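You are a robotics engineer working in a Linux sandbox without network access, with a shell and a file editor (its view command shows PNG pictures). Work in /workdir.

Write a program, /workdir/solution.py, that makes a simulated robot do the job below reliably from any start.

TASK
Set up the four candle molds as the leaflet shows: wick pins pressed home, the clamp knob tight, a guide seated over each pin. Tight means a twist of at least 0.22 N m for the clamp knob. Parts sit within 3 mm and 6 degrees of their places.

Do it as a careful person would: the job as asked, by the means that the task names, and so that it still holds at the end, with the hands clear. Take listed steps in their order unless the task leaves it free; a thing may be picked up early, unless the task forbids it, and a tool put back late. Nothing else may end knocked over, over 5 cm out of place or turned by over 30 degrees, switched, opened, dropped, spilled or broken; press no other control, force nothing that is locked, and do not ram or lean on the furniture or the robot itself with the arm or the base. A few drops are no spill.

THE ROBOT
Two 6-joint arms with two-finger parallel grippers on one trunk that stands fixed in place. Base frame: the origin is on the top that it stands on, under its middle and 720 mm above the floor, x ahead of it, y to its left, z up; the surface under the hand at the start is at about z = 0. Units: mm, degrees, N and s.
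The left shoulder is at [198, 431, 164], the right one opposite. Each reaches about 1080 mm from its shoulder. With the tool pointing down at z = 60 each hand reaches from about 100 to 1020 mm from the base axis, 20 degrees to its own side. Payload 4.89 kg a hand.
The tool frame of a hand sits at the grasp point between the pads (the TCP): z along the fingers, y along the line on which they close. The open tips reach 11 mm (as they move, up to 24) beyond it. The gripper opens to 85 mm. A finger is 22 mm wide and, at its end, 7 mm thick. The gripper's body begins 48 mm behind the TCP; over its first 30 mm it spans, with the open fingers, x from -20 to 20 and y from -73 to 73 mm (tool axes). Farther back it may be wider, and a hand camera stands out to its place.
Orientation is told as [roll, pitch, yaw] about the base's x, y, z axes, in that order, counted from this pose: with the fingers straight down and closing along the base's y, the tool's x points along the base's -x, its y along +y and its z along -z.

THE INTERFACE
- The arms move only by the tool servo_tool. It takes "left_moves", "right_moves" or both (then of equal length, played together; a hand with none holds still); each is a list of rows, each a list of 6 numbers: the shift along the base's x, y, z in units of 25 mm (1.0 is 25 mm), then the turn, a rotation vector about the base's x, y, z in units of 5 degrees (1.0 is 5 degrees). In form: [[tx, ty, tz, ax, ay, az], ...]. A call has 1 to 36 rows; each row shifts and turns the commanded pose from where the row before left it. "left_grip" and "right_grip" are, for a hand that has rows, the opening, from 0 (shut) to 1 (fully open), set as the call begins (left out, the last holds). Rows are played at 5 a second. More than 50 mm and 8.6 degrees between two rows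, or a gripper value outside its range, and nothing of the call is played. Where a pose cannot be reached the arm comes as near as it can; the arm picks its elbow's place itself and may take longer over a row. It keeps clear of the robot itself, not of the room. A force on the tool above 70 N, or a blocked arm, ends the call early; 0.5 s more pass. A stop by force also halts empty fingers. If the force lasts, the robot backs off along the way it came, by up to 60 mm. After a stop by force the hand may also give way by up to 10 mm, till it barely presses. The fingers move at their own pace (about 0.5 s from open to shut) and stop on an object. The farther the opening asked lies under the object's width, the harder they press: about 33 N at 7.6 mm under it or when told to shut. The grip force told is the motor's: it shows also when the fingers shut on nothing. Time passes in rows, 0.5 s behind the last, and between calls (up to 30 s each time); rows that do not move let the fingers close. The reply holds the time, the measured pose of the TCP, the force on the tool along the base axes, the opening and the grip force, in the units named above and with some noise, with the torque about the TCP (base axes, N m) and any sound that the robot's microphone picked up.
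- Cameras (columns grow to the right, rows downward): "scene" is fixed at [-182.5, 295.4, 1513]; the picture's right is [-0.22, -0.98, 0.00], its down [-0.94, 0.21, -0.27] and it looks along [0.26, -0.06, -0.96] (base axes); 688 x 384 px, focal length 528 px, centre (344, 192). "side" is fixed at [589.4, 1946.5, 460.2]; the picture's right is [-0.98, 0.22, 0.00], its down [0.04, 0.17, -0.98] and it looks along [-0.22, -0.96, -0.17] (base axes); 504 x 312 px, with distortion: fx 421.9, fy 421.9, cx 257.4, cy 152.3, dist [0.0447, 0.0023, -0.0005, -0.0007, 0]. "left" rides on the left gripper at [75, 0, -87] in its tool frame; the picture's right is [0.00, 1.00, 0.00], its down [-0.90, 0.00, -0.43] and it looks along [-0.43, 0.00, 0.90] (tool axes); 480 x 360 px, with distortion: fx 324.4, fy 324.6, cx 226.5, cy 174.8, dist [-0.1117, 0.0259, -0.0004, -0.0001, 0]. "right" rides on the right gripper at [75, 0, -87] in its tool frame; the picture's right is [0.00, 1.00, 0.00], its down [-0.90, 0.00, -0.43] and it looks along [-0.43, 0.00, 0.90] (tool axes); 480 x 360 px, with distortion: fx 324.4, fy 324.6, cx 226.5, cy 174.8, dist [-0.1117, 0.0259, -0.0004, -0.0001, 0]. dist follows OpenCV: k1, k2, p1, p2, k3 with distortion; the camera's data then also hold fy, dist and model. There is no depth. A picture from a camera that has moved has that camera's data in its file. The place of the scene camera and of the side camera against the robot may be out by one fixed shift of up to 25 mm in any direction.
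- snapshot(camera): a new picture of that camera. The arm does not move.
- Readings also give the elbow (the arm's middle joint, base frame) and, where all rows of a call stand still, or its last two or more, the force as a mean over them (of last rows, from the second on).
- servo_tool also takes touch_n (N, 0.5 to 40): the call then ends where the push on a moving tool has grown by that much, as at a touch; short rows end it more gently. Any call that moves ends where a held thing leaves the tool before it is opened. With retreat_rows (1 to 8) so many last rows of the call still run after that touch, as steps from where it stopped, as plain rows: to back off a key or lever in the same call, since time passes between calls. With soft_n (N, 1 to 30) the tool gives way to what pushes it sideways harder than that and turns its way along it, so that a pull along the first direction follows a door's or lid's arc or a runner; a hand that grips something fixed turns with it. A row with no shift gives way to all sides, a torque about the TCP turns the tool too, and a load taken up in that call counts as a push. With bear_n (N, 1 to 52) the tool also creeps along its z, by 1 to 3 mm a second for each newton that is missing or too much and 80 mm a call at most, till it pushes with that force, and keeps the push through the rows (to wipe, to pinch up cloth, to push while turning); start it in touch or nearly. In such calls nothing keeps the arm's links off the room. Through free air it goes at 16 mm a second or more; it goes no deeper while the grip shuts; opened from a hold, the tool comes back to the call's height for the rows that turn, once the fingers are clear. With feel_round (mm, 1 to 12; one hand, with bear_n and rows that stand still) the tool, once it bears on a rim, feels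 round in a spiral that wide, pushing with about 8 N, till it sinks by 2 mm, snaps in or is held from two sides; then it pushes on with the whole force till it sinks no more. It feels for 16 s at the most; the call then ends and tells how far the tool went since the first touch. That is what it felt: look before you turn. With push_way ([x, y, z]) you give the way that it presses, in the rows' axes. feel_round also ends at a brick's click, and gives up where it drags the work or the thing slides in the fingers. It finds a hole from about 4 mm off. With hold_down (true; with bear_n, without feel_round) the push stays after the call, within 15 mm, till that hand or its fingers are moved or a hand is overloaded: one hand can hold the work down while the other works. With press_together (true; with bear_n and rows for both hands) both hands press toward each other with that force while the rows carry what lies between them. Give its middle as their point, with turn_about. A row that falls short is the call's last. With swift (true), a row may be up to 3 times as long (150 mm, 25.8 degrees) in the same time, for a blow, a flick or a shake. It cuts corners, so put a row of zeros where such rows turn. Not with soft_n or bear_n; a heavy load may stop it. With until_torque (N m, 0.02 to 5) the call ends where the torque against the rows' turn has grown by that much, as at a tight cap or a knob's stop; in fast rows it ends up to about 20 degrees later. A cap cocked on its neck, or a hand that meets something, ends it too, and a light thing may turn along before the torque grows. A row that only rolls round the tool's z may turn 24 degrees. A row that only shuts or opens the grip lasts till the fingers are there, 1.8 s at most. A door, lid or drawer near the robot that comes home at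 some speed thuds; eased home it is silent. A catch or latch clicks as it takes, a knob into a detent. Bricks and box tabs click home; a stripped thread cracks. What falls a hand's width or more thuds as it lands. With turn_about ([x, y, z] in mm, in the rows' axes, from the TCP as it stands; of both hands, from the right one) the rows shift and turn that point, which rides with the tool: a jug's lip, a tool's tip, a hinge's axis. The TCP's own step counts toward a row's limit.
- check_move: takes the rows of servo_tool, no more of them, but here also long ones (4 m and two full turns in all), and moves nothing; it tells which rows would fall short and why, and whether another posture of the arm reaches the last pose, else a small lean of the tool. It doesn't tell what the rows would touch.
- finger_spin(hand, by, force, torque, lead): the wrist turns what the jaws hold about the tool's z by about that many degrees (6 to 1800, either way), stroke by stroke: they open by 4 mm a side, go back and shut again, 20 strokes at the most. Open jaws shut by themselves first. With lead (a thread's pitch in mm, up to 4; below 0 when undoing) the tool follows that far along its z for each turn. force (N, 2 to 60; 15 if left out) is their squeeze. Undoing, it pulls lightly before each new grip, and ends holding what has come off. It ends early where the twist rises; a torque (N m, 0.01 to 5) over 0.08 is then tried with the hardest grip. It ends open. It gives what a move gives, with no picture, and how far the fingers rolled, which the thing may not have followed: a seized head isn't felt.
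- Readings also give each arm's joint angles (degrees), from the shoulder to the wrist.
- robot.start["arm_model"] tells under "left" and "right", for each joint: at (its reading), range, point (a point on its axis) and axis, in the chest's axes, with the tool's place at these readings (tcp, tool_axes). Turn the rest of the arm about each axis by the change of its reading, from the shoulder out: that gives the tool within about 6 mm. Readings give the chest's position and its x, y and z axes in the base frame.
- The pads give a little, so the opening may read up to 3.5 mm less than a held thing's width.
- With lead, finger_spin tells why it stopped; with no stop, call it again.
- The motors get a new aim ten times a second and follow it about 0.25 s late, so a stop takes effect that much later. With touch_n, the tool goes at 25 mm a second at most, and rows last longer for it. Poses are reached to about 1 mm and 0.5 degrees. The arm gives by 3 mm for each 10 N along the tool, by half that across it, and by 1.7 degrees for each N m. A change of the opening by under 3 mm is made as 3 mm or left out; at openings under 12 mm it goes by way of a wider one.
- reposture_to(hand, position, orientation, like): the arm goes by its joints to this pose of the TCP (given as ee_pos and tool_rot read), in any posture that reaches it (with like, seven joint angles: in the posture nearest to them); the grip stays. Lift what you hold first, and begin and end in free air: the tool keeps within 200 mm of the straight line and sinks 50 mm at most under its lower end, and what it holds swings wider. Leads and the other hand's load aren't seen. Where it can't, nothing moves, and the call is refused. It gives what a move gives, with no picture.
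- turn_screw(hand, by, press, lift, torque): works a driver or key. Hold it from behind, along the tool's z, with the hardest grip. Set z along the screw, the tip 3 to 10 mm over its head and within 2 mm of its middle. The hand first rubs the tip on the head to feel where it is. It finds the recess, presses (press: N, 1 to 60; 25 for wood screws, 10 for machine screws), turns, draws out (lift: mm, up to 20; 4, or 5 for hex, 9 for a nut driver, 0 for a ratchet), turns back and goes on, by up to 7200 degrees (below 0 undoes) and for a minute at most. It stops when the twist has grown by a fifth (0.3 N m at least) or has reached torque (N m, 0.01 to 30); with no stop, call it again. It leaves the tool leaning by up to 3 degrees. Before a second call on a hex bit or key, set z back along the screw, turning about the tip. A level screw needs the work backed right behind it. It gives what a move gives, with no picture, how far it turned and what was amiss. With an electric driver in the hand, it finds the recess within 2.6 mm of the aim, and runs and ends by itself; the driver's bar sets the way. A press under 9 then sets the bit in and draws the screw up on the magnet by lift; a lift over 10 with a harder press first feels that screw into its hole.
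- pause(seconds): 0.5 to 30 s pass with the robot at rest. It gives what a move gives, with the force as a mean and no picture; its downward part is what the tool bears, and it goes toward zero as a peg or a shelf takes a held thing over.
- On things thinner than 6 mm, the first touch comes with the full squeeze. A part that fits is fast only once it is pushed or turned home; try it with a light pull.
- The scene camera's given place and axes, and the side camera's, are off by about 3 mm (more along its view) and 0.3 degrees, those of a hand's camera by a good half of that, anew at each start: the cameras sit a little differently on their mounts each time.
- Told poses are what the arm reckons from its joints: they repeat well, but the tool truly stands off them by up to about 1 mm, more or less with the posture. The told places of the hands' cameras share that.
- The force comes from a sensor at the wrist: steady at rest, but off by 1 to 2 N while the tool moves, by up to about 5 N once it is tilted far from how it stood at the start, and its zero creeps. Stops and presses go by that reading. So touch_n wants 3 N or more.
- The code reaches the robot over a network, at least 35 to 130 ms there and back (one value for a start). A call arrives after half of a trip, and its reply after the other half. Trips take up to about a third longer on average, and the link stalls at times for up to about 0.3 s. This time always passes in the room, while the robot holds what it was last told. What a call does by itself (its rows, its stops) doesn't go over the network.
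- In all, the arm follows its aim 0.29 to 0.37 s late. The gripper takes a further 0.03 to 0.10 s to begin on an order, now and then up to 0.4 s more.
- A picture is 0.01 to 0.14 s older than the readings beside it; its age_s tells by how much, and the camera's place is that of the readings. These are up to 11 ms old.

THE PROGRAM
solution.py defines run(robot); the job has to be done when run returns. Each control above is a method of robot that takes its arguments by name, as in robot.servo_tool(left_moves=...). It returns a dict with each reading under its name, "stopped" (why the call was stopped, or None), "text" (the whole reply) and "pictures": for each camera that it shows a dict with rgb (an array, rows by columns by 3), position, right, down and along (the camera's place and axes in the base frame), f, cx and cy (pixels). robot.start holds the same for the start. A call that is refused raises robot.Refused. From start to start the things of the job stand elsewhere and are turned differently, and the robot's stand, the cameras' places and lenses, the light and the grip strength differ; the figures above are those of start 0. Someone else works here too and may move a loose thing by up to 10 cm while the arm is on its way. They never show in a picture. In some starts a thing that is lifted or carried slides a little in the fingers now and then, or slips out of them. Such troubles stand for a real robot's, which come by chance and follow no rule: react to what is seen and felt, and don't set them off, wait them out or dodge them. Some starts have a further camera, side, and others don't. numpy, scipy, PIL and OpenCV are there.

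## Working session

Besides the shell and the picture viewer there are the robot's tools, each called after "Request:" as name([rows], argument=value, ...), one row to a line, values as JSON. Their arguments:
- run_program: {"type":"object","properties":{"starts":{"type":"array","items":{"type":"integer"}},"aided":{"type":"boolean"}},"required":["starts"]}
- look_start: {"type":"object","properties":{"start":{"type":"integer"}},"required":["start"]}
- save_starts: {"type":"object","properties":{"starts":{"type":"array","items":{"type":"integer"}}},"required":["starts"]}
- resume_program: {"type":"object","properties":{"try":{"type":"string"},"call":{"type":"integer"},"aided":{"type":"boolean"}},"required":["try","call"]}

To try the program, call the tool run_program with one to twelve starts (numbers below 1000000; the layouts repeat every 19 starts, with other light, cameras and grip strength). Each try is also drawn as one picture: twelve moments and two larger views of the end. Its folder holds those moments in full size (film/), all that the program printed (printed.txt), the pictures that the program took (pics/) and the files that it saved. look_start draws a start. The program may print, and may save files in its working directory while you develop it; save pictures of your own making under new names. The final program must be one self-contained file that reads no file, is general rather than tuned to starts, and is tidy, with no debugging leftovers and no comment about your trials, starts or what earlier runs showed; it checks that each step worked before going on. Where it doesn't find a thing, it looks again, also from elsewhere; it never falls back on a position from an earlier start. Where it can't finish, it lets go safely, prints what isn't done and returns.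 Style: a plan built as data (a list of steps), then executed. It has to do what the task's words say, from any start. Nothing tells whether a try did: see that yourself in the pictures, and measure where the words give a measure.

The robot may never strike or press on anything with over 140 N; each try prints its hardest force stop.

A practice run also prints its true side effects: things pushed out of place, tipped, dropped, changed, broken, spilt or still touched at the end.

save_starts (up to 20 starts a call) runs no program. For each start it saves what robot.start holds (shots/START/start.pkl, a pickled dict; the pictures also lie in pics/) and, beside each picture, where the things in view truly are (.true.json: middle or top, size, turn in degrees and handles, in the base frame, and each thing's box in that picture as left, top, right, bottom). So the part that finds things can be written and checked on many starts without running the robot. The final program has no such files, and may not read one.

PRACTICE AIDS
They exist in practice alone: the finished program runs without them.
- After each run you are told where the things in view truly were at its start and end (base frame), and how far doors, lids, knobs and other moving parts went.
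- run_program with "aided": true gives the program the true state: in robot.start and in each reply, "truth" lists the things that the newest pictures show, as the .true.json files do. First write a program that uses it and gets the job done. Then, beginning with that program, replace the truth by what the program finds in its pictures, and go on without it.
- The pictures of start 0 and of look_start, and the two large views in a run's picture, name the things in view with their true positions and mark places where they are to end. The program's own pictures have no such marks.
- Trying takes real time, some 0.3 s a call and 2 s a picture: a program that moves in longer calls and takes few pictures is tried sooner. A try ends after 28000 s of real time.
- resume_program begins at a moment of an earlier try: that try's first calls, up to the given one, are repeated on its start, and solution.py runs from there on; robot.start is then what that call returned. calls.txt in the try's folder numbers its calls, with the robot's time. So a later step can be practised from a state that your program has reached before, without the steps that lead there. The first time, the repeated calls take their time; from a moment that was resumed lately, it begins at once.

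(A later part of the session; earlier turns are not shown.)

```bash
cd /workdir; grep -v '#dev$' src/30_parts.py; grep -v '#dev$' src/50_finding.py
```

```text
# ---------------------------------------------------------------------------
# The parts. Each one's frame lies in the middle of its underside.
# ---------------------------------------------------------------------------

POCKETS = [(42.0, 42.0), (-42.0, 42.0), (-42.0, -42.0), (42.0, -42.0)]
RACK_SLOTS = [shift(x, 0, 5) for x in (-60.0, -20.0, 20.0, 60.0)]
PIN_LENGTH, STUD_TOP = 115.0, 124.0
PIN_AXIS = np.outer(np.linspace(0, PIN_LENGTH, 60), UP)
END_OVER_END = shift(z=PIN_LENGTH) @ turn(x=180)


def lobe(index):
    angle = np.radians(np.linspace(-14, 14, 7))
    radius = 17.15 + 1.45 * np.cos(6 * angle)
    line = np.r_[np.c_[radius * np.cos(angle), radius * np.sin(angle)], [(0.0, 0.0)]]
    return apply(turn(z=60 * index), np.r_[np.c_[line, np.full(8, 13.0)], np.c_[line, np.full(8, 26.0)]])


BASE = Shape([Solid(brick((-85, 85), (-85, 85), (17.9, 18)), "slate"), Solid(brick((-85, 85), (-85, 85), (0, 17.9))),
              Solid(drum(4.5, 18, STUD_TOP))])
OPEN_POCKETS = [Shape([], [Rim(27.6, (x, y, 18), "dark")]) for x, y in POCKETS]
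SEAL = Shape([Solid(drum(27, 0, 14), "red"), Solid(drum(21.3, 14, 23, 19.8), "red")])
FALLEN_SEAL = SEAL + Shape([], [Rim(19.8, (0, 0, 23.01), "either"), Rim(3.0, (0, 0, 23.01), "dark")])
TUBE = Shape([Solid(drum(24, 0, 74.9)), Solid(drum(27, 60, 65), "either")], [Rim(21.8, (0, 0, 75), "dark")])
FALLEN_TUBE = Shape([Solid(drum(24, 0.1, 74.9), "shaded"), Solid(drum(27, 60, 65), "shaded")],
                    [Rim(22.05, (0, 0, z), "either") for z in (0, 75)])
PLATE = Shape([Solid(brick((-75, 75), (-75, 75), (0, 5)), "dark"), Solid(drum(13, 5, 23))],
              [rim for x, y in POCKETS for rim in bore(25, x, y, 0.01, 5, "light")])
KNOB_HEAD = Shape([Solid(lobe(index), "green") for index in range(6)] + [Solid(drum(15.9, 13, 26), "green")])
KNOB = KNOB_HEAD + Shape([Solid(drum(9.8, 0, 13))])
FALLEN_KNOB = KNOB_HEAD + Shape([Solid(drum(9.8, 0, 13), "yellow")], [Rim(4.0, (0, 0, -0.01), "dark")])
GUIDE = Shape([Solid(brick((-28, 28), (-6, 6), (7.5, 19)), "yellow"), Solid(drum(8, 7.5, 19), "yellow")],
              [Rim(2.3, (0, 0, 19.1), "dark")])
FALLEN_GUIDE = GUIDE + Shape([Solid(brick((x - 3, x + 3), (-6, 6), (0, 7.5)), "yellow") for x in (-18, 18)])
RACK = Shape([Solid(brick((-80, 80), (-25, 25), (0, 5)), "wood"), Solid(brick((-80, 80), (-15, 15), (5, 35)), "wood")])
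PIN = Shape([Solid(drum(2, 0, PIN_LENGTH), "either")])


def finger_bodies(opening):
    """Convex bodies in the tool frame that cover the fingers as the hand's camera sees them."""
    tip, inner, knuckle = tip_depth(opening), opening / 2, 44 + 0.18 * opening
    pad = brick((-11, 11.5), (inner, inner + 8), (tip - 38, tip))
    heel = np.r_[brick((-11, 12), (inner + 4, inner + 11), (tip - 9,)),
                 brick((-14, 14.5), (inner, inner + 15), (tip - 38,))]
    links = np.r_[brick((-18, 19), (inner - 1, inner + 20), (tip - 38,)),
                  brick((-18, 19), (min(inner, 12) - 1, knuckle + 14), (-75,))]
    return [body * (1, side, 1) for body in (pad, heel, links) for side in (-1, 1)]


@dataclass(frozen=True)
class Hold:
    """A way to take a part: the pads close toward a point at a height on its axis, the tips a depth beyond it."""
    width: float
    squeeze: float          # the opening asked for
    height: float
    depth: float
    yaws: tuple             # of the tool, against the part
    leans: tuple = (0,)     # away from the part's top, to either side
    rolls: tuple = (0,)     # a quarter turn makes the fingers close along the part's axis
    swivels: bool = False   # whether the part would swing in the fingers unless it hangs upright

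    def grasps(self):
        """The tool's poses in the part's frame."""
        leans, reach = sorted({*self.leans, *np.negative(self.leans)}), shift(z=self.depth - tip_depth(self.width))
        return np.array([tool_at(0, 0, self.height, yaw, lean) @ turn(x=roll) @ reach
                         for lean, yaw, roll in itertools.product(leans, self.yaws, self.rolls)])

    @property
    def tips(self):
        """The corners of the closed finger tips in the tool frame."""
        return brick((-11, 11), (-self.width / 2 - 7, self.width / 2 + 7), (tip_depth(self.width),))


@dataclass(frozen=True)
class Mark:
    """A patch of a material that shows from above at a height: a rounded rectangle, perhaps with holes."""
    material: str
    height: float
    half: tuple
    radius: float = 0.0
    holes: tuple = ()       # (x, y, radius) each

    def zones(self, points):
        """Which of these level points lie on the patch, and which in a band around it."""
        out = np.abs(points) - self.half
        depth = length(np.maximum(out, 0)) + np.minimum(out.max(-1), 0) - self.radius
        inside = depth <= 0
        for x, y, radius in self.holes:
            inside &= length(points - (x, y)) > radius
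        return inside, abs(depth - 6) < 3.5


@dataclass(frozen=True, eq=False)
class Rest:
    """A way in which a part lies on the table, and the marks by which it then shows."""
    marks: tuple
    period: float = 0.0     # the turn about the vertical after which it looks the same; 0 if it is round
    lookalikes: tuple = ()  # turns about the vertical that only a fit of the shape tells apart
    attitude: np.ndarray = field(default_factory=lambda: np.eye(4))


@dataclass(frozen=True, eq=False)
class Kind:
    name: str
    count: int
    material: str
    shapes: tuple           # its edges when it stands upright, and then those for any other pose
    boxes: tuple            # the room it takes: (xs, ys, zs, radius) each
    rests: tuple            # the first is the upright one
    holds: tuple = ()       # the first is the one for fitting it
    on_side: float = 90.0   # the tilt at which it is let go on its side; less for one that would roll over

    @property
    def period(self):
        return self.rests[0].period

    @property
    def shape(self):
        return self.shapes[-1]

    def shape_at(self, pose):
        return self.shapes[0 if tilt_of(pose) < 15 else -1]

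    def middle(self, pose):
        return apply(pose, self.shape.middle)

    def resting(self, up):
        """Its pose on a level spot when this direction of its own points up."""
        pose = np.eye(4)
        pose[:3, :3] = Rotation.align_vectors([UP], [up])[0].as_matrix()
        return shift(*-self.middle(pose)[:2], -(self.shape.corners @ up).min()) @ pose

    def blocks(self, pose):
        return [block(pose, *box) for box in self.boxes]

    def spheres(self, pose):
        """Small spheres that fill it, at this pose."""
        points = []
        for xs, ys, zs, radius in self.boxes:
            spans = np.array([xs, ys, zs], float) + np.outer((radius, radius, 0), (-1, 1))
            grid = brick(*(np.linspace(low, high, 2 + int((high - low) / 20)) for low, high in spans))
            if radius:
                grid[:, :2] *= np.minimum(1, radius / np.maximum(length(grid[:, :2]), 1e-6))[:, None]
            points.append(grid)
        points = apply(pose, np.vstack(points))
        return np.c_[points, np.zeros(len(points))]


def round_box(radius, low, high):
    return (0, 0), (0, 0), (low, high), radius


def square_box(x, y, low, high):
    return (-x, x), (-y, y), (low, high), 0


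ANY_YAW, BOSS_FLATS = tuple(range(0, 360, 15)), tuple(np.arange(0, 360, 22.5))
KNOB_FLATS, KNOB_LOBES = tuple(range(0, 360, 60)), tuple(range(30, 360, 60))
FROM_ABOVE, FROM_ASIDE, FROM_BELOW = (0, 15, 30, 45, 55, 65, 72), (45, 55, 65, 75, 90, 105), (120, 135, 150, 165, 180)
ENDWISE = (ANY_YAW, (0,), (-90, 90))
POCKET_HOLES = tuple((x, y, 27) for x, y in POCKETS)

base = Kind("mold base", 1, "slate", (BASE,), (square_box(85, 85, 0, 18), round_box(4.5, 18, STUD_TOP)),
            (Rest((Mark("slate", 18, (84, 84), 0, POCKET_HOLES),), 90),))
rack = Kind("pin rack", 1, "wood", (RACK,), (square_box(80, 25, 0, 5), square_box(80, 15, 5, 35)),
            (Rest((Mark("wood", 20, (80, 22)),), 180),))
seal = Kind("rubber seal", 4, "red", (SEAL, FALLEN_SEAL), (round_box(27, 0, 14), round_box(21.3, 14, 23)),
            (Rest((Mark("red", 14, (0, 0), 26),)),),
            (Hold(53, 43, 14, 6, ANY_YAW), Hold(53, 43, 12, 6, ANY_YAW, FROM_ABOVE),
             Hold(53, 43, 8, 6, ANY_YAW, FROM_ASIDE[3:] + (114, 128) + FROM_BELOW[1:]),
             Hold(23, 13, 11.5, 0, *ENDWISE)), on_side=58.0)
pin = Kind("wick pin", 4, "wire", (PIN,), (round_box(2, 0, PIN_LENGTH),), (Rest(()),),
           (Hold(4, 0, 69, 24.4, ANY_YAW),
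            *(Hold(4, 0, height, 4, ANY_YAW, (30, *FROM_ASIDE, 115, 125, 135, 150)) for height in (57.5, 82, 33))))
tube = Kind("mold tube", 4, "tubing", (TUBE, FALLEN_TUBE), (round_box(24, 0, 75), round_box(27, 60, 65)),
            (Rest((Mark("hollow", 75, (0, 0), 20), Mark("metal", 71, (0, 0), 27, ((0, 0, 21),)))),
             Rest((Mark("metal", 30, (36, 23)),), 360, (180,), shift(-37.5, 0, 24) @ turn(y=87.2))),
            (Hold(54, 42, 62.5, 12, ANY_YAW, swivels=True), Hold(54, 42, 62.5, 12, ANY_YAW, FROM_ABOVE, swivels=True),
             Hold(48, 36, 38, 10, ANY_YAW, (57, *FROM_ASIDE[2:], *FROM_BELOW[:3])),
             Hold(48, 36, 12, 12, ANY_YAW, FROM_BELOW[3:]), Hold(75, 63, 37.5, -8, *ENDWISE)))
plate = Kind("clamp plate", 1, "black", (PLATE,), (square_box(75, 75, 0, 5), round_box(13, 5, 23)),
             (Rest((Mark("black", 5, (74, 74), 0, POCKET_HOLES),), 90),),
             (Hold(24, 0, 15, 7.5, BOSS_FLATS), Hold(24, 0, 21, 5, BOSS_FLATS, FROM_ABOVE[1:4])))
knob = Kind("clamp knob", 1, "green or brass", (KNOB, FALLEN_KNOB), (round_box(18.6, 13, 26), round_box(10, 0, 13)),
            (Rest((Mark("green", 21, (0, 0), 17),), 60, (20, -20)),),
            (Hold(34, 20, 20, 10, KNOB_FLATS), Hold(34, 20, 20, 8, KNOB_FLATS, FROM_ABOVE),
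             Hold(37, 22, 20, 8, KNOB_LOBES, FROM_ABOVE + FROM_ASIDE + FROM_BELOW), Hold(26, 14, 13, 4, *ENDWISE)))
guide = Kind("pin guide", 4, "yellow", (GUIDE, FALLEN_GUIDE), (square_box(28, 8, 0, 19),),
             (Rest((Mark("yellow", 14, (27, 6.5)),), 180),),
             (Hold(56, 46, 13, 7, (90, 270)), Hold(56, 46, 14, 6, (90, 270), FROM_ABOVE + FROM_ASIDE + FROM_BELOW),
              Hold(16, 5, 14, 7, (0, 180), FROM_ABOVE + FROM_BELOW[3:]),
              Hold(11.5, 0, 13.25, 5, (0, 180), *ENDWISE[1:])))
KINDS = (base, rack, plate, seal, tube, knob, guide, pin)


@dataclass(eq=False)
class Thing:
    kind: Kind
    state: str = "lost"         # lost, missing (searched for in vain), loose, held or fitted
    carrier: "Thing" = None     # the thing that it sits in and moves with
    relative: np.ndarray = None
    site: int = None            # the pocket that it is fitted in or over
    fast: bool = False          # whether it is pressed or screwed home

    @property
    def pose(self):
        """Where it is or, if it is lost, where it was last; None if it was never seen."""
        return self.relative if self.carrier is None else self.carrier.pose @ self.relative

    @property
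    def shape(self):
        return self.kind.shape_at(self.pose)

    @property
    def middle(self):
        return self.kind.middle(self.pose)

    def put(self, state, pose, carrier=None, site=None):
        self.state, self.carrier, self.site = state, carrier, site
        self.relative = pose if carrier is None else inverse(carrier.pose) @ pose
# ---------------------------------------------------------------------------
# Finding parts: the pictures are laid flat on the table and searched for each
# part's marks; where these show, the part's shape is fitted.
# ---------------------------------------------------------------------------

TABLE_FRONT, TABLE_BACK, TABLE_HALF = -60.0, 630.0, 700.0   # the part of the table that is searched
LEAST_REACH = 500.0                                         # to either side, the table reaches at least so far
PITCH = 2.5
LEAFLET_HALF, LEAFLET_LENGTH, LEAFLET_LEAN = 210.0, 303.0, 27.7
LEAFLET = Shape([Solid(brick((0, 1), (-LEAFLET_HALF, LEAFLET_HALF), (0, LEAFLET_LENGTH)), "paper")])


def evidence(views, material, points):
    """From 1 where the points show the material to -1 where they show another; 0 where they are hidden."""
    total, weights = np.zeros((2, *points.shape[:2]), np.float32)
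    for view in views:
        steepness = np.maximum(view.eye[2] - points[..., 2], 0) / length(points - view.eye)
        weight = view.sees(points) * (steepness ** 10 + 0.002)
        total += weight * (2 * view.read(view.material(material), view.pixels(points)).clip(0, 1) - 1)
        weights += weight
    return total / (weights + 1e-6)


def plane(pose, xs, ys):
    """A grid of points in a pose's own x and y."""
    return apply(pose, np.stack(np.meshgrid(xs, ys, [0.0], indexing="ij"), -1)[:, :, 0])


def marked_places(rest, views, region, level):
    """The places (score, pose) in a region at which the marks show, the plainest first."""
    xs, ys = (np.arange(low, high, PITCH) for low, high in region)
    maps = [evidence(views, mark.material, plane(shift(z=level + mark.height), xs, ys)) for mark in rest.marks]
    size = max(length(np.array(mark.half)) + mark.radius for mark in rest.marks)
    span = np.arange(-int(size / PITCH) - 4, int(size / PITCH) + 5) * PITCH
    yaws = np.arange(0, rest.period or 1, min(15, 400 / size))
    scores = np.zeros((len(yaws), len(xs), len(ys)), np.float32)
    for score, yaw in zip(scores, yaws):
        for mark, shown in zip(rest.marks, maps):
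            inside, band = mark.zones(plane(turn(z=-yaw), span, span)[..., :2])
            for layer, kernel in ((shown, inside / inside.sum()), (np.maximum(shown, 0), band / -band.sum())):
                score += cv2.filter2D(layer, -1, kernel, borderType=cv2.BORDER_CONSTANT) / len(maps)
    best, places = scores.max(0), []
    while best.max() >= 0.22 and len(places) < 25:
        i, j = np.unravel_index(best.argmax(), best.shape)
        place = shift(xs[i], ys[j], level) @ turn(z=yaws[scores[:, i, j].argmax()])
        if level or evidence(views, "table", circle(size + 12, 0, xs[i], ys[j])[None]).clip(0, 1).mean() > 0.25:
            places.append((float(best[i, j]), place))
        best[np.hypot(*np.meshgrid(xs - xs[i], ys - ys[j], indexing="ij")) < max(25, 0.9 * size)] = -1
    return places


def share_in_view(shape, pose, view):
    return view.sees(apply(pose, shape.corners)).mean()


def refit(kind, shape, pose, views, slack, turns=(0,)):
    """Fits a part's level place, and its turn about the vertical, to the picture that shows it best."""
    views = sorted(views, key=lambda view: -share_in_view(shape, pose, view) ** 4 / length(view.eye - place_of(pose)))
    pivot = shift(*kind.middle(pose))
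    slacks = (slack, slack, 0, 0, 0, slack if kind.period or 3 < tilt_of(pose) < 177 else 0)
    fits = []
    for view in views[:3]:
        reach = max(3.0, slack * view.focal[0] / length(view.eye - place_of(pose)))
        fits += [fit_shape(shape, pivot @ turn(z=yaw) @ inverse(pivot) @ pose, [view], slacks,
                           (reach, max(3.0, reach / 2), 3, 2, 2), pivot) for yaw in turns]
        if any(fit.merit > 0.7 for fit in fits):
            break
    return max(fits, key=lambda fit: fit.merit)


def sightings(kind, views, region, level=0.0):
    """The poses at which parts of a kind rest in a region, the surest first."""
    found = []
    for rest in kind.rests:
        for score, place in marked_places(rest, views, region, level) if rest.marks else ():
            pose = place @ rest.attitude
            fit = refit(kind, kind.shape_at(pose), pose, views, 5.0, (0, *rest.lookalikes))
            if fit.merit > 0.45 and score + fit.merit > 1.05:
                found.append((score + fit.merit, fit.pose))
    poses = []
    for _, pose in sorted(found, key=lambda entry: -entry[0]):
        if all(length(kind.middle(pose) - kind.middle(other)) > 30 for other in poses):
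            poses.append(pose)
    return poses


def leaflet_pose(views):
    """Where the leaflet's lower edge stands, facing the robot at the back of the table; None if it isn't seen.

    Also how many of that edge's ends the pictures show.
    """
    xs, ys = np.arange(400.0, 740.0, 4.0), np.arange(-700.0, 700.0, 4.0)
    paper, best, pose = evidence(views, "paper", plane(shift(z=3), xs, ys)), 0.45, None
    for yaw in range(-20, 21, 2):
        x, y, _ = np.moveaxis(plane(turn(z=-yaw), np.arange(-112, 113, 4), np.arange(-240, 241, 4)), 2, 0)
        sheet = (abs(x - 10) < 10) & (abs(y) < LEAFLET_HALF)
        around = (abs(x) < 20) & (abs(y) < LEAFLET_HALF + 24) & ~sheet
        scores = sum(cv2.filter2D(layer, -1, kernel, borderType=cv2.BORDER_CONSTANT)
                     for layer, kernel in ((paper, sheet / sheet.sum()), (paper.clip(0, 1), around / -around.sum())))
        if scores.max() > best:
            i, j = np.unravel_index(scores.argmax(), scores.shape)
            best, pose = scores.max(), shift(xs[i], ys[j]) @ turn(z=yaw) @ turn(y=LEAFLET_LEAN)
    if pose is None:
        return None, 0
    fit = fit_shape(LEAFLET, pose, views, (5, 10, 0, 0, 0, 2), (10, 6, 3, 3))
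    corners = apply(fit.pose, brick((0,), (-LEAFLET_HALF, LEAFLET_HALF), (10,)))
    return fit.pose, np.count_nonzero(sum(view.sees(corners, 10) for view in views))


def table_ends(view):
    """The y at which a picture shows long steps in brightness to either side, as the table's ends make them."""
    ys = np.arange(-950.0, 951.0, 3.0)
    points = plane(np.eye(4), np.arange(100.0, 620.0, 8.0), ys)
    light, seen = np.log(view.read(view.channel("light"), view.pixels(points)).clip(0.02)), view.sees(points)
    seen = seen[:, 4:] & seen[:, :-4]
    steps = (seen & (abs(light[:, 4:] - light[:, :-4]) > 0.28)).sum(0)
    return [y + 6 * np.sign(y) for y in ys[2:-2][steps > np.maximum(25, seen.sum(0) / 2)] if abs(y) > LEAST_REACH - 30]
```

```bash
cd /workdir; sed -i 's/\btrial\b/backed/g' src/55_locating.py; grep -n '\bbacked\b' src/55_locating.py; dev/build.sh final; awk 'length>120' solution.py | wc -l; python3 -c "
import importlib.util,sys
s=importlib.util.spec_from_file_location('solution','/workdir/solution.py'); m=importlib.util.module_from_spec(s); sys.modules['solution']=m; s.loader.exec_module(m); print(len(m.PLAN),[x.title for x in m.PLAN][:10])"; md5sum solution.py; cp solution.py dev/final_a.py
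```

```text
61:        backed = np.where(spread[..., 2] < 0, -1.0, backing(views, images, spread)).mean(1)
62:        better = backed > scores
63:        middles[better], turns[better], scores[better] = moved[better], turned[better], backed[better]
68:    log("   backed", kind.name, len(seeds), scores[:3].round(2), level=2)  #dev
0
33 ['unfold the arms', 'look over the table', 'find the mold base', 'check the right camera', 'check the left camera', 'find what is lost', 'clear the mold base', 'draw the mold base clear of the shoulders', 'seat rubber seal 1', 'seat rubber seal 2']
6317e7f3425354ab38619abd2d3c709f  solution.py
```

Request:
run_program(starts=[1001,1002,1003,1004,1005,1006,1007,1008,1009,1010,1011,1012])

```text
start 1001: the program ran to its end; ended at 1355 s after 669 calls; force stops 0; side effects: none; picture: runs/054_start1001/film.png
truly, at the start (base frame, mm): mold base middle [196.0, 124.0, 62.0], turned 178.0 degrees; rubber seal middle [199.0, 411.0, 12.0], turned 10.0 degrees; mold tube middle [459.0, 336.0, 38.0], turned -76.0 degrees; pin guide middle [415.0, -298.0, 10.0], turned 93.0 degrees; rubber seal middle [92.0, 271.0, 12.0], turned -93.0 degrees; mold tube middle [357.0, 7.0, 38.0], turned -89.0 degrees; pin guide middle [330.0, 180.0, 10.0], turned 51.0 degrees; rubber seal middle [205.0, 319.0, 12.0], turned -124.0 degrees; mold tube middle [359.0, 345.0, 38.0], turned -88.0 degrees; pin guide middle [332.0, 250.0, 10.0], turned 45.0 degrees; rubber seal middle [274.0, 614.0, 12.0], turned 13.0 degrees; mold tube middle [295.0, 430.0, 38.0], turned -87.0 degrees; pin guide middle [470.0, 180.0, 10.0], turned -39.0 degrees; clamp plate middle [204.0, -287.0, 12.0], turned 160.0 degrees; wick pin middle [218.0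, -8.0, 63.0], turned -74.0 degrees; wick pin middle [229.0, -46.0, 63.0], turned -74.0 degrees
truly, at the end (base frame, mm): mold base middle [195.0, 123.0, 62.0], turned 178.0 degrees; rubber seal middle [239.0, 164.0, 23.0], turned -80.0 degrees; mold tube middle [236.0, 79.0, 63.0], turned -92.0 degrees; pin guide middle [239.0, 164.0, 103.0], turned -47.0 degrees; rubber seal middle [155.0, 166.0, 23.0], turned 129.0 degrees; mold tube middle [154.0, 166.0, 63.0], turned -61.0 degrees; pin guide middle [154.0, 167.0, 103.0], turned 44.0 degrees; rubber seal middle [152.0, 82.0, 23.0], turned -96.0 degrees; mold tube middle [151.0, 82.0, 63.0], turned -44.0 degrees; pin guide middle [151.0, 82.0, 103.0], turned 133.0 degrees; rubber seal middle [236.0, 80.0, 23.0], turned 177.0 degrees; mold tube middle [239.0, 164.0, 63.0], turned -29.0 degrees; pin guide middle [235.0, 80.0, 103.0], turned -138.0 degrees; clamp plate middle [195.0, 123.0, 101.0], turned 177.0 degrees; wick pin middle [155.0, 166.0, 74.0], turned 158.0 degrees; wick pin middle [152.0, 82.0, 74.0], turned 44.0 degrees
The four molds are set up.

start 1002: the program ran to its end; ended at 1316 s after 668 calls; force stops 0; side effects: none; picture: runs/054_start1002/film.png
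truly, at the start (base frame, mm): mold base middle [275.0, 0.0, 62.0], turned -90.0 degrees; rubber seal middle [445.0, 99.0, 12.0], turned 20.0 degrees; mold tube middle [365.0, -231.0, 38.0], turned -96.0 degrees; pin guide middle [582.0, -341.0, 10.0], turned -151.0 degrees; rubber seal middle [127.0, -6.0, 12.0], turned 112.0 degrees; mold tube middle [299.0, 341.0, 26.0], turned -104.0 degrees; pin guide middle [437.0, -334.0, 10.0], turned -41.0 degrees; rubber seal middle [243.0, 196.0, 12.0], turned 100.0 degrees; mold tube middle [395.0, 207.0, 38.0], turned 95.0 degrees; pin guide middle [132.0, -141.0, 10.0], turned -107.0 degrees; rubber seal middle [429.0, 468.0, 12.0], turned -53.0 degrees; mold tube middle [291.0, 392.0, 38.0], turned 152.0 degrees; pin guide middle [472.0, -79.0, 10.0], turned -134.0 degrees; clamp plate middle [276.0, -484.0, 12.0], turned 48.0 degrees; wick pin middle [229.0, -145.0, 63.0], turned -93.0 degrees; clamp knob middle [437.0, -267.0, 13.0], turned -4.0 degrees
truly, at the end (base frame, mm): mold base middle [275.0, 0.0, 62.0], turned -90.0 degrees; rubber seal middle [317.0, 42.0, 23.0], turned 140.0 degrees; mold tube middle [233.0, 42.0, 63.0], turned -172.0 degrees; pin guide middle [317.0, -43.0, 103.0], turned 45.0 degrees; rubber seal middle [234.0, 42.0, 23.0], turned -82.0 degrees; mold tube middle [317.0, -43.0, 63.0], turned -54.0 degrees; pin guide middle [233.0, -42.0, 103.0], turned 135.0 degrees; rubber seal middle [233.0, -43.0, 23.0], turned -157.0 degrees; mold tube middle [318.0, 42.0, 63.0], turned 1.0 degrees; pin guide middle [233.0, 42.0, 103.0], turned -135.0 degrees; rubber seal middle [317.0, -43.0, 23.0], turned -83.0 degrees; mold tube middle [233.0, -43.0, 63.0], turned -89.0 degrees; pin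 guide middle [317.0, 41.0, 103.0], turned -45.0 degrees; clamp plate middle [275.0, 0.0, 101.0], turned 180.0 degrees; wick pin middle [317.0, 42.0, 74.0], turned 23.0 degrees; wick pin middle [233.0, -43.0, 74.0], turned 23.0 degrees
stand mold tube 4: the mold tube is not where it should be
The four molds are set up.

start 1003: the program ran to its end; ended at 1442 s after 710 calls; force stops 0; side effects: none; picture: runs/054_start1003/film.png
truly, at the start (base frame, mm): mold base middle [271.0, -11.0, 62.0], turned -87.0 degrees; rubber seal middle [254.0, 149.0, 12.0], turned -21.0 degrees; mold tube middle [362.0, 318.0, 38.0], turned -103.0 degrees; pin guide middle [372.0, 145.0, 10.0], turned -13.0 degrees; rubber seal middle [93.0, 221.0, 12.0], turned -166.0 degrees; mold tube middle [363.0, 228.0, 38.0], turned -116.0 degrees; pin guide middle [405.0, -158.0, 10.0], turned -29.0 degrees; rubber seal middle [187.0, 310.0, 12.0], turned 16.0 degrees; mold tube middle [450.0, 103.0, 38.0], turned -175.0 degrees; pin guide middle [211.0, -147.0, 10.0], turned 27.0 degrees; rubber seal middle [279.0, 458.0, 12.0], turned 157.0 degrees; mold tube middle [448.0, 348.0, 38.0], turned 47.0 degrees; pin guide middle [451.0, -63.0, 10.0], turned 159.0 degrees; clamp plate middle [289.0, -372.0, 12.0], turned 31.0 degrees; clamp knob middle [496.0, -242.0, 13.0], turned 78.0 degrees; leaflet middle [658.0, -36.0, 133.0], turned -90.0 degrees
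truly, at the end (base frame, mm): mold base middle [270.0, -11.0, 62.0], turned -87.0 degrees; rubber seal middle [310.0, 33.0, 23.0], turned 103.0 degrees; mold tube middle [226.0, 29.0, 63.0], turned -56.0 degrees; pin guide middle [310.0, 33.0, 103.0], turned -41.0 degrees; rubber seal middle [226.0, 29.0, 23.0], turned 63.0 degrees; mold tube middle [310.0, 33.0, 63.0], turned -8.0 degrees; pin guide middle [231.0, -56.0, 103.0], turned 139.0 degrees; rubber seal middle [230.0, -56.0, 23.0], turned -42.0 degrees; mold tube middle [315.0, -52.0, 63.0], turned -178.0 degrees; pin guide middle [226.0, 29.0, 103.0], turned -132.0 degrees; rubber seal middle [315.0, -51.0, 23.0], turned -20.0 degrees; mold tube middle [231.0, -56.0, 63.0], turned 0.0 degrees; pin guide middle [315.0, -51.0, 103.0], turned -132.0 degrees; clamp plate middle [270.0, -11.0, 101.0], turned 94.0 degrees; wick pin middle [310.0, 33.0, 74.0], turned 25.0 degrees; wick pin middle [230.0, -56.0, 74.0], turned 24.0 degrees
stand mold tube 1: the mold tube has left the left hand
stand mold tube 3: the mold tube is not where it should be
stand mold tube 4: the mold tube is not where it should be
The four molds are set up.

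start 1004: the program ran to its end; ended at 1290 s after 617 calls; force stops 0; side effects: none; picture: runs/054_start1004/film.png
truly, at the start (base frame, mm): mold base middle [218.0, -88.0, 62.0], turned -91.0 degrees; rubber seal middle [360.0, -44.0, 12.0], turned -166.0 degrees; mold tube middle [220.0, 65.0, 38.0], turned -48.0 degrees; pin guide middle [173.0, -287.0, 10.0], turned -26.0 degrees; rubber seal middle [188.0, 198.0, 12.0], turned 44.0 degrees; mold tube middle [66.0, 118.0, 38.0], turned 150.0 degrees; pin guide middle [303.0, -480.0, 10.0], turned -158.0 degrees; rubber seal middle [281.0, 300.0, 12.0], turned -72.0 degrees; mold tube middle [324.0, 67.0, 38.0], turned -121.0 degrees; pin guide middle [405.0, -164.0, 10.0], turned -173.0 degrees; rubber seal middle [412.0, 106.0, 12.0], turned 156.0 degrees; mold tube middle [192.0, 323.0, 38.0], turned -146.0 degrees; pin guide middle [443.0, -43.0, 10.0], turned 166.0 degrees; clamp plate middle [480.0, -469.0, 12.0], turned -126.0 degrees; wick pin middle [283.0, -238.0, 63.0], turned -90.0 degrees; wick pin middle [283.0, -278.0, 63.0], turned -90.0 degrees
truly, at the end (base frame, mm): mold base middle [218.0, -88.0, 62.0], turned -91.0 degrees; rubber seal middle [176.0, -45.0, 23.0], turned 103.0 degrees; mold tube middle [176.0, -46.0, 63.0], turned -20.0 degrees; pin guide middle [176.0, -46.0, 103.0], turned 44.0 degrees; rubber seal middle [175.0, -130.0, 23.0], turned 147.0 degrees; mold tube middle [259.0, -132.0, 63.0], turned -152.0 degrees; pin guide middle [261.0, -48.0, 103.0], turned -46.0 degrees; rubber seal middle [261.0, -48.0, 23.0], turned -14.0 degrees; mold tube middle [175.0, -129.0, 63.0], turned -62.0 degrees; pin guide middle [175.0, -130.0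, 103.0], turned 134.0 degrees; rubber seal middle [259.0, -132.0, 23.0], turned 154.0 degrees; mold tube middle [261.0, -48.0, 63.0], turned -87.0 degrees; pin guide middle [259.0, -131.0, 103.0], turned -136.0 degrees; clamp plate middle [218.0, -89.0, 101.0], turned -91.0 degrees; wick pin middle [176.0, -46.0, 74.0], turned 111.0 degrees; wick pin middle [175.0, -130.0, 74.0], turned 66.0 degrees
The four molds are set up.

start 1005: the program ran to its end; ended at 1372 s after 665 calls; force stops 0; side effects: none; picture: runs/054_start1005/film.png
truly, at the start (base frame, mm): mold base middle [395.0, 135.0, 62.0], turned -89.0 degrees; rubber seal middle [296.0, 427.0, 12.0], turned 155.0 degrees; mold tube middle [249.0, 116.0, 38.0], turned 79.0 degrees; pin guide middle [306.0, -196.0, 10.0], turned -173.0 degrees; rubber seal middle [122.0, 158.0, 12.0], turned -23.0 degrees; mold tube middle [233.0, 279.0, 38.0], turned 132.0 degrees; pin guide middle [459.0, -251.0, 10.0], turned 114.0 degrees; rubber seal middle [135.0, 255.0, 12.0], turned 143.0 degrees; mold tube middle [183.0, 388.0, 38.0], turned 152.0 degrees; pin guide middle [110.0, 42.0, 10.0], turned -58.0 degrees; rubber seal middle [375.0, 280.0, 12.0], turned -54.0 degrees; mold tube middle [223.0, 592.0, 38.0], turned -106.0 degrees; pin guide middle [375.0, -111.0, 10.0], turned 116.0 degrees; clamp plate middle [126.0, -229.0, 12.0], turned -108.0 degrees; wick pin middle [230.0, 27.0, 63.0], turned -87.0 degrees; wick pin middle [232.0, -13.0, 63.0], turned -87.0 degrees
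truly, at the end (base frame, mm): mold base middle [395.0, 135.0, 62.0], turned -89.0 degrees; rubber seal middle [438.0, 94.0, 23.0], turned -145.0 degrees; mold tube middle [437.0, 177.0, 63.0], turned 22.0 degrees; pin guide middle [351.0, 176.0, 103.0], turned 46.0 degrees; rubber seal middle [354.0, 92.0, 23.0], turned 114.0 degrees; mold tube middle [352.0, 176.0, 63.0], turned -138.0 degrees; pin guide middle [354.0, 92.0, 103.0], turned 136.0 degrees; rubber seal middle [352.0, 176.0, 23.0], turned 24.0 degrees; mold tube middle [438.0, 93.0, 63.0], turned -101.0 degrees; pin guide middle [438.0, 93.0, 103.0], turned -134.0 degrees; rubber seal middle [436.0, 178.0, 23.0], turned 35.0 degrees; mold tube middle [353.0, 92.0, 63.0], turned -90.0 degrees; pin guide middle [436.0, 177.0, 103.0], turned 136.0 degrees; clamp plate middle [395.0, 135.0, 101.0], turned -89.0 degrees; wick pin middle [436.0, 178.0, 74.0], turned -114.0 degrees; wick pin middle [352.0, 176.0, 74.0], turned 156.0 degrees
The four molds are set up.

start 1006: the program ran to its end; ended at 1317 s after 631 calls; force stops 0; side effects: none; picture: runs/054_start1006/film.png
truly, at the start (base frame, mm): mold base middle [299.0, 201.0, 62.0], turned 7.0 degrees; rubber seal middle [435.0, 348.0, 12.0], turned -116.0 degrees; mold tube middle [62.0, 228.0, 38.0], turned -124.0 degrees; pin guide middle [97.0, 113.0, 10.0], turned 154.0 degrees; rubber seal middle [255.0, 350.0, 12.0], turned 116.0 degrees; mold tube middle [452.0, 130.0, 38.0], turned -68.0 degrees; pin guide middle [407.0, -77.0, 10.0], turned 163.0 degrees; rubber seal middle [413.0, 633.0, 12.0], turned 15.0 degrees; mold tube middle [319.0, 503.0, 38.0], turned -110.0 degrees; pin guide middle [61.0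, -85.0, 10.0], turned -104.0 degrees; rubber seal middle [436.0, 451.0, 12.0], turned 72.0 degrees; mold tube middle [116.0, 538.0, 38.0], turned -28.0 degrees; pin guide middle [359.0, 48.0, 10.0], turned 28.0 degrees; clamp plate middle [386.0, -208.0, 12.0], turned 104.0 degrees; clamp knob middle [439.0, 15.0, 13.0], turned 142.0 degrees; pillar candle middle [690.0, -300.0, 60.0], turned -90.0 degrees
truly, at the end (base frame, mm): mold base middle [299.0, 201.0, 62.0], turned 7.0 degrees; rubber seal middle [252.0, 238.0, 23.0], turned -108.0 degrees; mold tube middle [252.0, 238.0, 63.0], turned 108.0 degrees; pin guide middle [253.0, 237.0, 103.0], turned -128.0 degrees; rubber seal middle [336.0, 248.0, 23.0], turned -133.0 degrees; mold tube middle [337.0, 248.0, 63.0], turned -138.0 degrees; pin guide middle [263.0, 155.0, 103.0], turned 141.0 degrees; rubber seal middle [346.0, 165.0, 23.0], turned -4.0 degrees; mold tube middle [262.0, 154.0, 63.0], turned -74.0 degrees; pin guide middle [346.0, 165.0, 103.0], turned -128.0 degrees; rubber seal middle [263.0, 154.0, 23.0], turned 123.0 degrees; mold tube middle [345.0, 164.0, 63.0], turned -6.0 degrees; pin guide middle [336.0, 248.0, 103.0], turned -38.0 degrees; clamp plate middle [299.0, 201.0, 101.0], turned -173.0 degrees; wick pin middle [336.0, 248.0, 74.0], turned 29.0 degrees; wick pin middle [252.0, 238.0, 74.0], turned -15.0 degrees
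The four molds are set up.

start 1007: the program ran to its end; ended at 1443 s after 715 calls; force stops 0; side effects: none; picture: runs/054_start1007/film.png
truly, at the start (base frame, mm): mold base middle [285.0, 202.0, 62.0], turned -94.0 degrees; rubber seal middle [172.0, 608.0, 12.0], turned 1.0 degrees; mold tube middle [414.0, 521.0, 38.0], turned -76.0 degrees; pin guide middle [131.0, -51.0, 10.0], turned -68.0 degrees; rubber seal middle [90.0, 270.0, 12.0], turned -82.0 degrees; mold tube middle [445.0, 293.0, 38.0], turned 20.0 degrees; pin guide middle [121.0, 187.0, 10.0], turned 112.0 degrees; rubber seal middle [198.0, 406.0, 12.0], turned -24.0 degrees; mold tube middle [319.0, 424.0, 38.0], turned 88.0 degrees; pin guide middle [477.0, -160.0, 10.0], turned 85.0 degrees; rubber seal middle [307.0, 672.0, 12.0], turned -4.0 degrees; mold tube middle [164.0, 510.0, 38.0], turned 118.0 degrees; pin guide middle [455.0, 145.0, 10.0], turned 56.0 degrees; clamp plate middle [101.0, -197.0, 12.0], turned 9.0 degrees; wick pin middle [285.0, 8.0, 63.0], turned -90.0 degrees; wick pin middle [285.0, -32.0, 63.0], turned -90.0 degrees
truly, at the end (base frame, mm): mold base middle [285.0, 202.0, 62.0], turned -94.0 degrees; rubber seal middle [330.0, 240.0, 23.0], turned -2.0 degrees; mold tube middle [324.0, 156.0, 63.0], turned -66.0 degrees; pin guide middle [325.0, 157.0, 103.0], turned 41.0 degrees; rubber seal middle [246.0, 247.0, 23.0], turned 140.0 degrees; mold tube middle [239.0, 162.0, 63.0], turned 89.0 degrees; pin guide middle [246.0, 246.0, 103.0], turned 41.0 degrees; rubber seal middle [324.0, 157.0, 23.0], turned -57.0 degrees; mold tube middle [246.0, 247.0, 63.0], turned 35.0 degrees; pin guide middle [330.0, 240.0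, 103.0], turned -49.0 degrees; rubber seal middle [240.0, 162.0, 23.0], turned 8.0 degrees; mold tube middle [329.0, 239.0, 63.0], turned -94.0 degrees; pin guide middle [240.0, 162.0, 103.0], turned 131.0 degrees; clamp plate middle [285.0, 201.0, 101.0], turned -4.0 degrees; wick pin middle [246.0, 247.0, 74.0], turned -26.0 degrees; wick pin middle [240.0, 162.0, 75.0], turned -116.0 degrees
The four molds are set up.

start 1008: the program ran to its end; ended at 1331 s after 650 calls; force stops 0; side effects: none; picture: runs/054_start1008/film.png
truly, at the start (base frame, mm): mold base middle [393.0, -41.0, 62.0], turned -71.0 degrees; rubber seal middle [497.0, 318.0, 12.0], turned -162.0 degrees; mold tube middle [178.0, 41.0, 38.0], turned 72.0 degrees; pin guide middle [474.0, -252.0, 10.0], turned 150.0 degrees; rubber seal middle [316.0, 163.0, 12.0], turned -102.0 degrees; mold tube middle [72.0, 133.0, 38.0], turned -57.0 degrees; pin guide middle [495.0, -320.0, 10.0], turned 84.0 degrees; rubber seal middle [92.0, 286.0, 12.0], turned 107.0 degrees; mold tube middle [296.0, 251.0, 38.0], turned 123.0 degrees; pin guide middle [350.0, -225.0, 10.0], turned 28.0 degrees; rubber seal middle [217.0, 348.0, 12.0], turned 15.0 degrees; mold tube middle [273.0, 505.0, 38.0], turned -100.0 degrees; pin guide middle [90.0, -100.0, 10.0], turned 38.0 degrees; clamp plate middle [263.0, -395.0, 12.0], turned -65.0 degrees; wick pin middle [224.0, -248.0, 63.0], turned -85.0 degrees; clamp knob middle [186.0, -38.0, 13.0], turned 124.0 degrees
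truly, at the end (base frame, mm): mold base middle [392.0, -41.0, 62.0], turned -71.0 degrees; rubber seal middle [339.0, -16.0, 23.0], turned -112.0 degrees; mold tube middle [419.0, 13.0, 63.0], turned 47.0 degrees; pin guide middle [367.0, -95.0, 103.0], turned -26.0 degrees; rubber seal middle [419.0, 13.0, 23.0], turned 39.0 degrees; mold tube middle [366.0, -95.0, 63.0], turned 52.0 degrees; pin guide middle [447.0, -66.0, 103.0], turned -116.0 degrees; rubber seal middle [446.0, -66.0, 23.0], turned 21.0 degrees; mold tube middle [338.0, -16.0, 63.0], turned -172.0 degrees; pin guide middle [419.0, 13.0, 103.0], turned -26.0 degrees; rubber seal middle [366.0, -95.0, 23.0], turned -41.0 degrees; mold tube middle [446.0, -66.0, 63.0], turned 171.0 degrees; pin guide middle [338.0, -16.0, 103.0], turned -116.0 degrees; clamp plate middle [393.0, -41.0, 101.0], turned 19.0 degrees; wick pin middle [419.0, 13.0, 74.0], turned 102.0 degrees; wick pin middle [339.0, -16.0, 74.0], turned -3.0 degrees
The four molds are set up.

start 1009: the program ran to its end; ended at 1430 s after 693 calls; force stops 0; side effects: none; picture: runs/054_start1009/film.png
truly, at the start (base frame, mm): mold base middle [309.0, 125.0, 62.0], turned 90.0 degrees; rubber seal middle [435.0, 478.0, 12.0], turned 169.0 degrees; mold tube middle [196.0, 316.0, 38.0], turned -34.0 degrees; pin guide middle [143.0, -32.0, 10.0], turned 156.0 degrees; rubber seal middle [391.0, 294.0, 12.0], turned -28.0 degrees; mold tube middle [231.0, 451.0, 38.0], turned 82.0 degrees; pin guide middle [427.0, -178.0, 10.0], turned 10.0 degrees; rubber seal middle [80.0, 184.0, 12.0], turned -12.0 degrees; mold tube middle [326.0, 526.0, 38.0], turned 175.0 degrees; pin guide middle [179.0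, 135.0, 10.0], turned -65.0 degrees; rubber seal middle [198.0, 542.0, 12.0], turned 149.0 degrees; mold tube middle [291.0, 258.0, 38.0], turned -87.0 degrees; pin guide middle [182.0, -193.0, 10.0], turned -143.0 degrees; clamp plate middle [417.0, -336.0, 12.0], turned -174.0 degrees; clamp knob middle [451.0, 75.0, 13.0], turned 66.0 degrees; pin rack middle [281.0, -120.0, 18.0], turned -69.0 degrees
truly, at the end (base frame, mm): mold base middle [309.0, 126.0, 62.0], turned 90.0 degrees; rubber seal middle [266.0, 83.0, 23.0], turned -147.0 degrees; mold tube middle [267.0, 168.0, 63.0], turned 178.0 degrees; pin guide middle [267.0, 168.0, 103.0], turned 46.0 degrees; rubber seal middle [351.0, 168.0, 23.0], turned 63.0 degrees; mold tube middle [351.0, 83.0, 63.0], turned -8.0 degrees; pin guide middle [351.0, 83.0, 103.0], turned -135.0 degrees; rubber seal middle [266.0, 168.0, 23.0], turned -147.0 degrees; mold tube middle [267.0, 83.0, 63.0], turned -140.0 degrees; pin guide middle [351.0, 167.0, 103.0], turned 135.0 degrees; rubber seal middle [351.0, 84.0, 23.0], turned -161.0 degrees; mold tube middle [351.0, 168.0, 63.0], turned -178.0 degrees; pin guide middle [267.0, 83.0, 103.0], turned -44.0 degrees; clamp plate middle [309.0, 126.0, 101.0], turned -90.0 degrees; wick pin middle [351.0, 168.0, 74.0], turned 38.0 degrees; wick pin middle [266.0, 168.0, 74.0], turned 111.0 degrees
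seat rubber seal 4: the rubber seal is not where it should be
The four molds are set up.

start 1010: the program ran to its end; ended at 1378 s after 663 calls; force stops 0; side effects: none; picture: runs/054_start1010/film.png
truly, at the start (base frame, mm): mold base middle [275.0, 107.0, 62.0], turned -87.0 degrees; rubber seal middle [451.0, 367.0, 12.0], turned 92.0 degrees; mold tube middle [416.0, 261.0, 38.0], turned -87.0 degrees; pin guide middle [147.0, -36.0, 10.0], turned -120.0 degrees; rubber seal middle [62.0, 192.0, 12.0], turned 93.0 degrees; mold tube middle [316.0, 485.0, 38.0], turned -101.0 degrees; pin guide middle [526.0, -287.0, 10.0], turned 5.0 degrees; rubber seal middle [5.0, 290.0, 12.0], turned 124.0 degrees; mold tube middle [262.0, 377.0, 38.0], turned 17.0 degrees; pin guide middle [405.0, -41.0, 10.0], turned -157.0 degrees; rubber seal middle [530.0, 429.0, 12.0], turned -67.0 degrees; mold tube middle [256.0, 260.0, 38.0], turned 2.0 degrees; pin guide middle [426.0, 153.0, 10.0], turned -142.0 degrees; clamp plate middle [254.0, -344.0, 12.0], turned 1.0 degrees; wick pin middle [308.0, -72.0, 63.0], turned -99.0 degrees; wick pin middle [301.0, -111.0, 63.0], turned -99.0 degrees
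truly, at the end (base frame, mm): mold base middle [274.0, 107.0, 62.0], turned -86.0 degrees; rubber seal middle [314.0, 152.0, 23.0], turned 169.0 degrees; mold tube middle [230.0, 147.0, 63.0], turned -25.0 degrees; pin guide middle [230.0, 147.0, 103.0], turned 48.0 degrees; rubber seal middle [230.0, 147.0, 23.0], turned -39.0 degrees; mold tube middle [319.0, 67.0, 63.0], turned -128.0 degrees; pin guide middle [319.0, 67.0, 103.0], turned -131.0 degrees; rubber seal middle [320.0, 67.0, 23.0], turned -82.0 degrees; mold tube middle [235.0, 62.0, 63.0], turned -175.0 degrees; pin guide middle [235.0, 62.0, 103.0], turned -41.0 degrees; rubber seal middle [235.0, 62.0, 23.0], turned -4.0 degrees; mold tube middle [314.0, 152.0, 63.0], turned -85.0 degrees; pin guide middle [314.0, 152.0, 103.0], turned 138.0 degrees; clamp plate middle [275.0, 107.0, 101.0], turned 3.0 degrees; wick pin middle [314.0, 152.0, 74.0], turned 26.0 degrees; wick pin middle [230.0, 147.0, 74.0], turned 116.0 degrees
The four molds are set up.

start 1011: the program ran to its end; ended at 1302 s after 610 calls; force stops 0; side effects: none; picture: runs/054_start1011/film.png
truly, at the start (base frame, mm): mold base middle [275.0, 200.0, 62.0], turned -90.0 degrees; rubber seal middle [180.0, 477.0, 12.0], turned 155.0 degrees; mold tube middle [132.0, 228.0, 38.0], turned -64.0 degrees; pin guide middle [328.0, 3.0, 10.0], turned -164.0 degrees; rubber seal middle [207.0, 370.0, 12.0], turned 58.0 degrees; mold tube middle [314.0, 371.0, 38.0], turned 85.0 degrees; pin guide middle [80.0, 135.0, 10.0], turned 79.0 degrees; rubber seal middle [387.0, 650.0, 12.0], turned -150.0 degrees; mold tube middle [412.0, 279.0, 38.0], turned -68.0 degrees; pin guide middle [328.0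, -98.0, 10.0], turned -27.0 degrees; rubber seal middle [307.0, 520.0, 12.0], turned -159.0 degrees; mold tube middle [411.0, 384.0, 38.0], turned -153.0 degrees; pin guide middle [536.0, -25.0, 10.0], turned 127.0 degrees; clamp plate middle [216.0, -254.0, 12.0], turned -85.0 degrees; wick pin middle [228.0, 64.0, 63.0], turned -100.0 degrees; clamp knob middle [427.0, 1.0, 13.0], turned 155.0 degrees
truly, at the end (base frame, mm): mold base middle [275.0, 200.0, 62.0], turned -90.0 degrees; rubber seal middle [317.0, 158.0, 23.0], turned -144.0 degrees; mold tube middle [233.0, 242.0, 63.0], turned 176.0 degrees; pin guide middle [318.0, 242.0, 103.0], turned 134.0 degrees; rubber seal middle [317.0, 242.0, 23.0], turned 120.0 degrees; mold tube middle [232.0, 158.0, 63.0], turned 146.0 degrees; pin guide middle [233.0, 243.0, 103.0], turned -135.0 degrees; rubber seal middle [232.0, 158.0, 23.0], turned -135.0 degrees; mold tube middle [318.0, 242.0, 63.0], turned -157.0 degrees; pin guide middle [233.0, 158.0, 103.0], turned -45.0 degrees; rubber seal middle [233.0, 243.0, 23.0], turned 157.0 degrees; mold tube middle [318.0, 157.0, 63.0], turned -123.0 degrees; pin guide middle [317.0, 157.0, 103.0], turned -135.0 degrees; clamp plate middle [275.0, 200.0, 101.0], turned -90.0 degrees; wick pin middle [318.0, 242.0, 74.0], turned 44.0 degrees; wick pin middle [233.0, 243.0, 74.0], turned -21.0 degrees
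The four molds are set up.

start 1012: the program ran to its end; ended at 1965 s after 979 calls; force stops 0; side effects: none; picture: runs/054_start1012/film.png
truly, at the start (base frame, mm): mold base middle [275.0, 200.0, 62.0], turned -90.0 degrees; rubber seal middle [402.0, 52.0, 12.0], turned -120.0 degrees; mold tube middle [121.0, 306.0, 38.0], turned -112.0 degrees; pin guide middle [29.0, 90.0, 10.0], turned -131.0 degrees; rubber seal middle [182.0, 427.0, 12.0], turned 16.0 degrees; mold tube middle [445.0, 486.0, 38.0], turned -28.0 degrees; pin guide middle [426.0, 187.0, 10.0], turned 35.0 degrees; rubber seal middle [272.0, 578.0, 12.0], turned 46.0 degrees; mold tube middle [410.0, 638.0, 38.0], turned 16.0 degrees; pin guide middle [201.0, 348.0, 10.0], turned -22.0 degrees; rubber seal middle [143.0, 513.0, 12.0], turned -16.0 degrees; mold tube middle [303.0, 438.0, 38.0], turned -121.0 degrees; pin guide middle [471.0, -113.0, 10.0], turned -76.0 degrees; clamp plate middle [98.0, -216.0, 12.0], turned -178.0 degrees; wick pin middle [257.0, 57.0, 63.0], turned -67.0 degrees; wick pin middle [272.0, 20.0, 63.0], turned -67.0 degrees
truly, at the end (base frame, mm): mold base middle [275.0, 200.0, 62.0], turned -90.0 degrees; rubber seal middle [317.0, 242.0, 23.0], turned 17.0 degrees; mold tube middle [318.0, 158.0, 63.0], turned -119.0 degrees; pin guide middle [233.0, 158.0, 103.0], turned 135.0 degrees; rubber seal middle [317.0, 158.0, 23.0], turned -136.0 degrees; mold tube middle [233.0, 243.0, 63.0], turned 17.0 degrees; pin guide middle [318.0, 241.0, 103.0], turned -45.0 degrees; rubber seal middle [233.0, 242.0, 23.0], turned 68.0 degrees; mold tube middle [233.0, 158.0, 63.0], turned 46.0 degrees; pin guide middle [318.0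, 158.0, 103.0], turned 45.0 degrees; rubber seal middle [233.0, 158.0, 23.0], turned -47.0 degrees; mold tube middle [318.0, 242.0, 63.0], turned 104.0 degrees; pin guide middle [234.0, 243.0, 103.0], turned -135.0 degrees; clamp plate middle [275.0, 200.0, 101.0], turned -90.0 degrees; wick pin middle [317.0, 242.0, 74.0], turned 69.0 degrees; wick pin middle [233.0, 242.0, 74.0], turned -22.0 degrees
seat rubber seal 4: the rubber seal is not where it should be
lay on the clamp plate: the clamp plate has left the left hand
put on the clamp knob: the clamp knob is not where it should be
seat pin guide 3: the pin guide has left the right hand
The four molds are set up.
```

```bash
cd /workdir; ls runs/054_start1012 runs/054_start1012/film; ls runs/054_start1012/pics | tail -6; tail -n 4 runs/054_start1012/calls.txt | cut -c1-220; grep -a finger_spin runs/054_start1012/calls.txt | cut -c1-260; grep -a -c -i snap runs/054_start1012/calls.txt; md5sum solution.py
```

```text
runs/054_start1012:
calls.txt
film
film.png
pics
printed.txt
solution.py

runs/054_start1012/film:
00_0s.png
01_64s.png
02_107s.png
03_178s.png
04_313s.png
05_444s.png
06_690s.png
07_897s.png
08_1114s.png
09_1427s.png
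10_1671s.png
11_1965s.png
974_left.json
974_left.png
980_left.json
980_left.png
988_left.json
988_left.png
976 1959.9 s servo_tool
977 1959.9 s check_move
978 1964.1 s servo_tool
979 1965.4 s servo_tool
683 1279.7 s finger_spin
684 1348.2 s finger_spin
685 1373.9 s finger_spin
686 1386.5 s finger_spin
720 1456.8 s finger_spin
721 1468.8 s finger_spin
139
6317e7f3425354ab38619abd2d3c709f  solution.py
```

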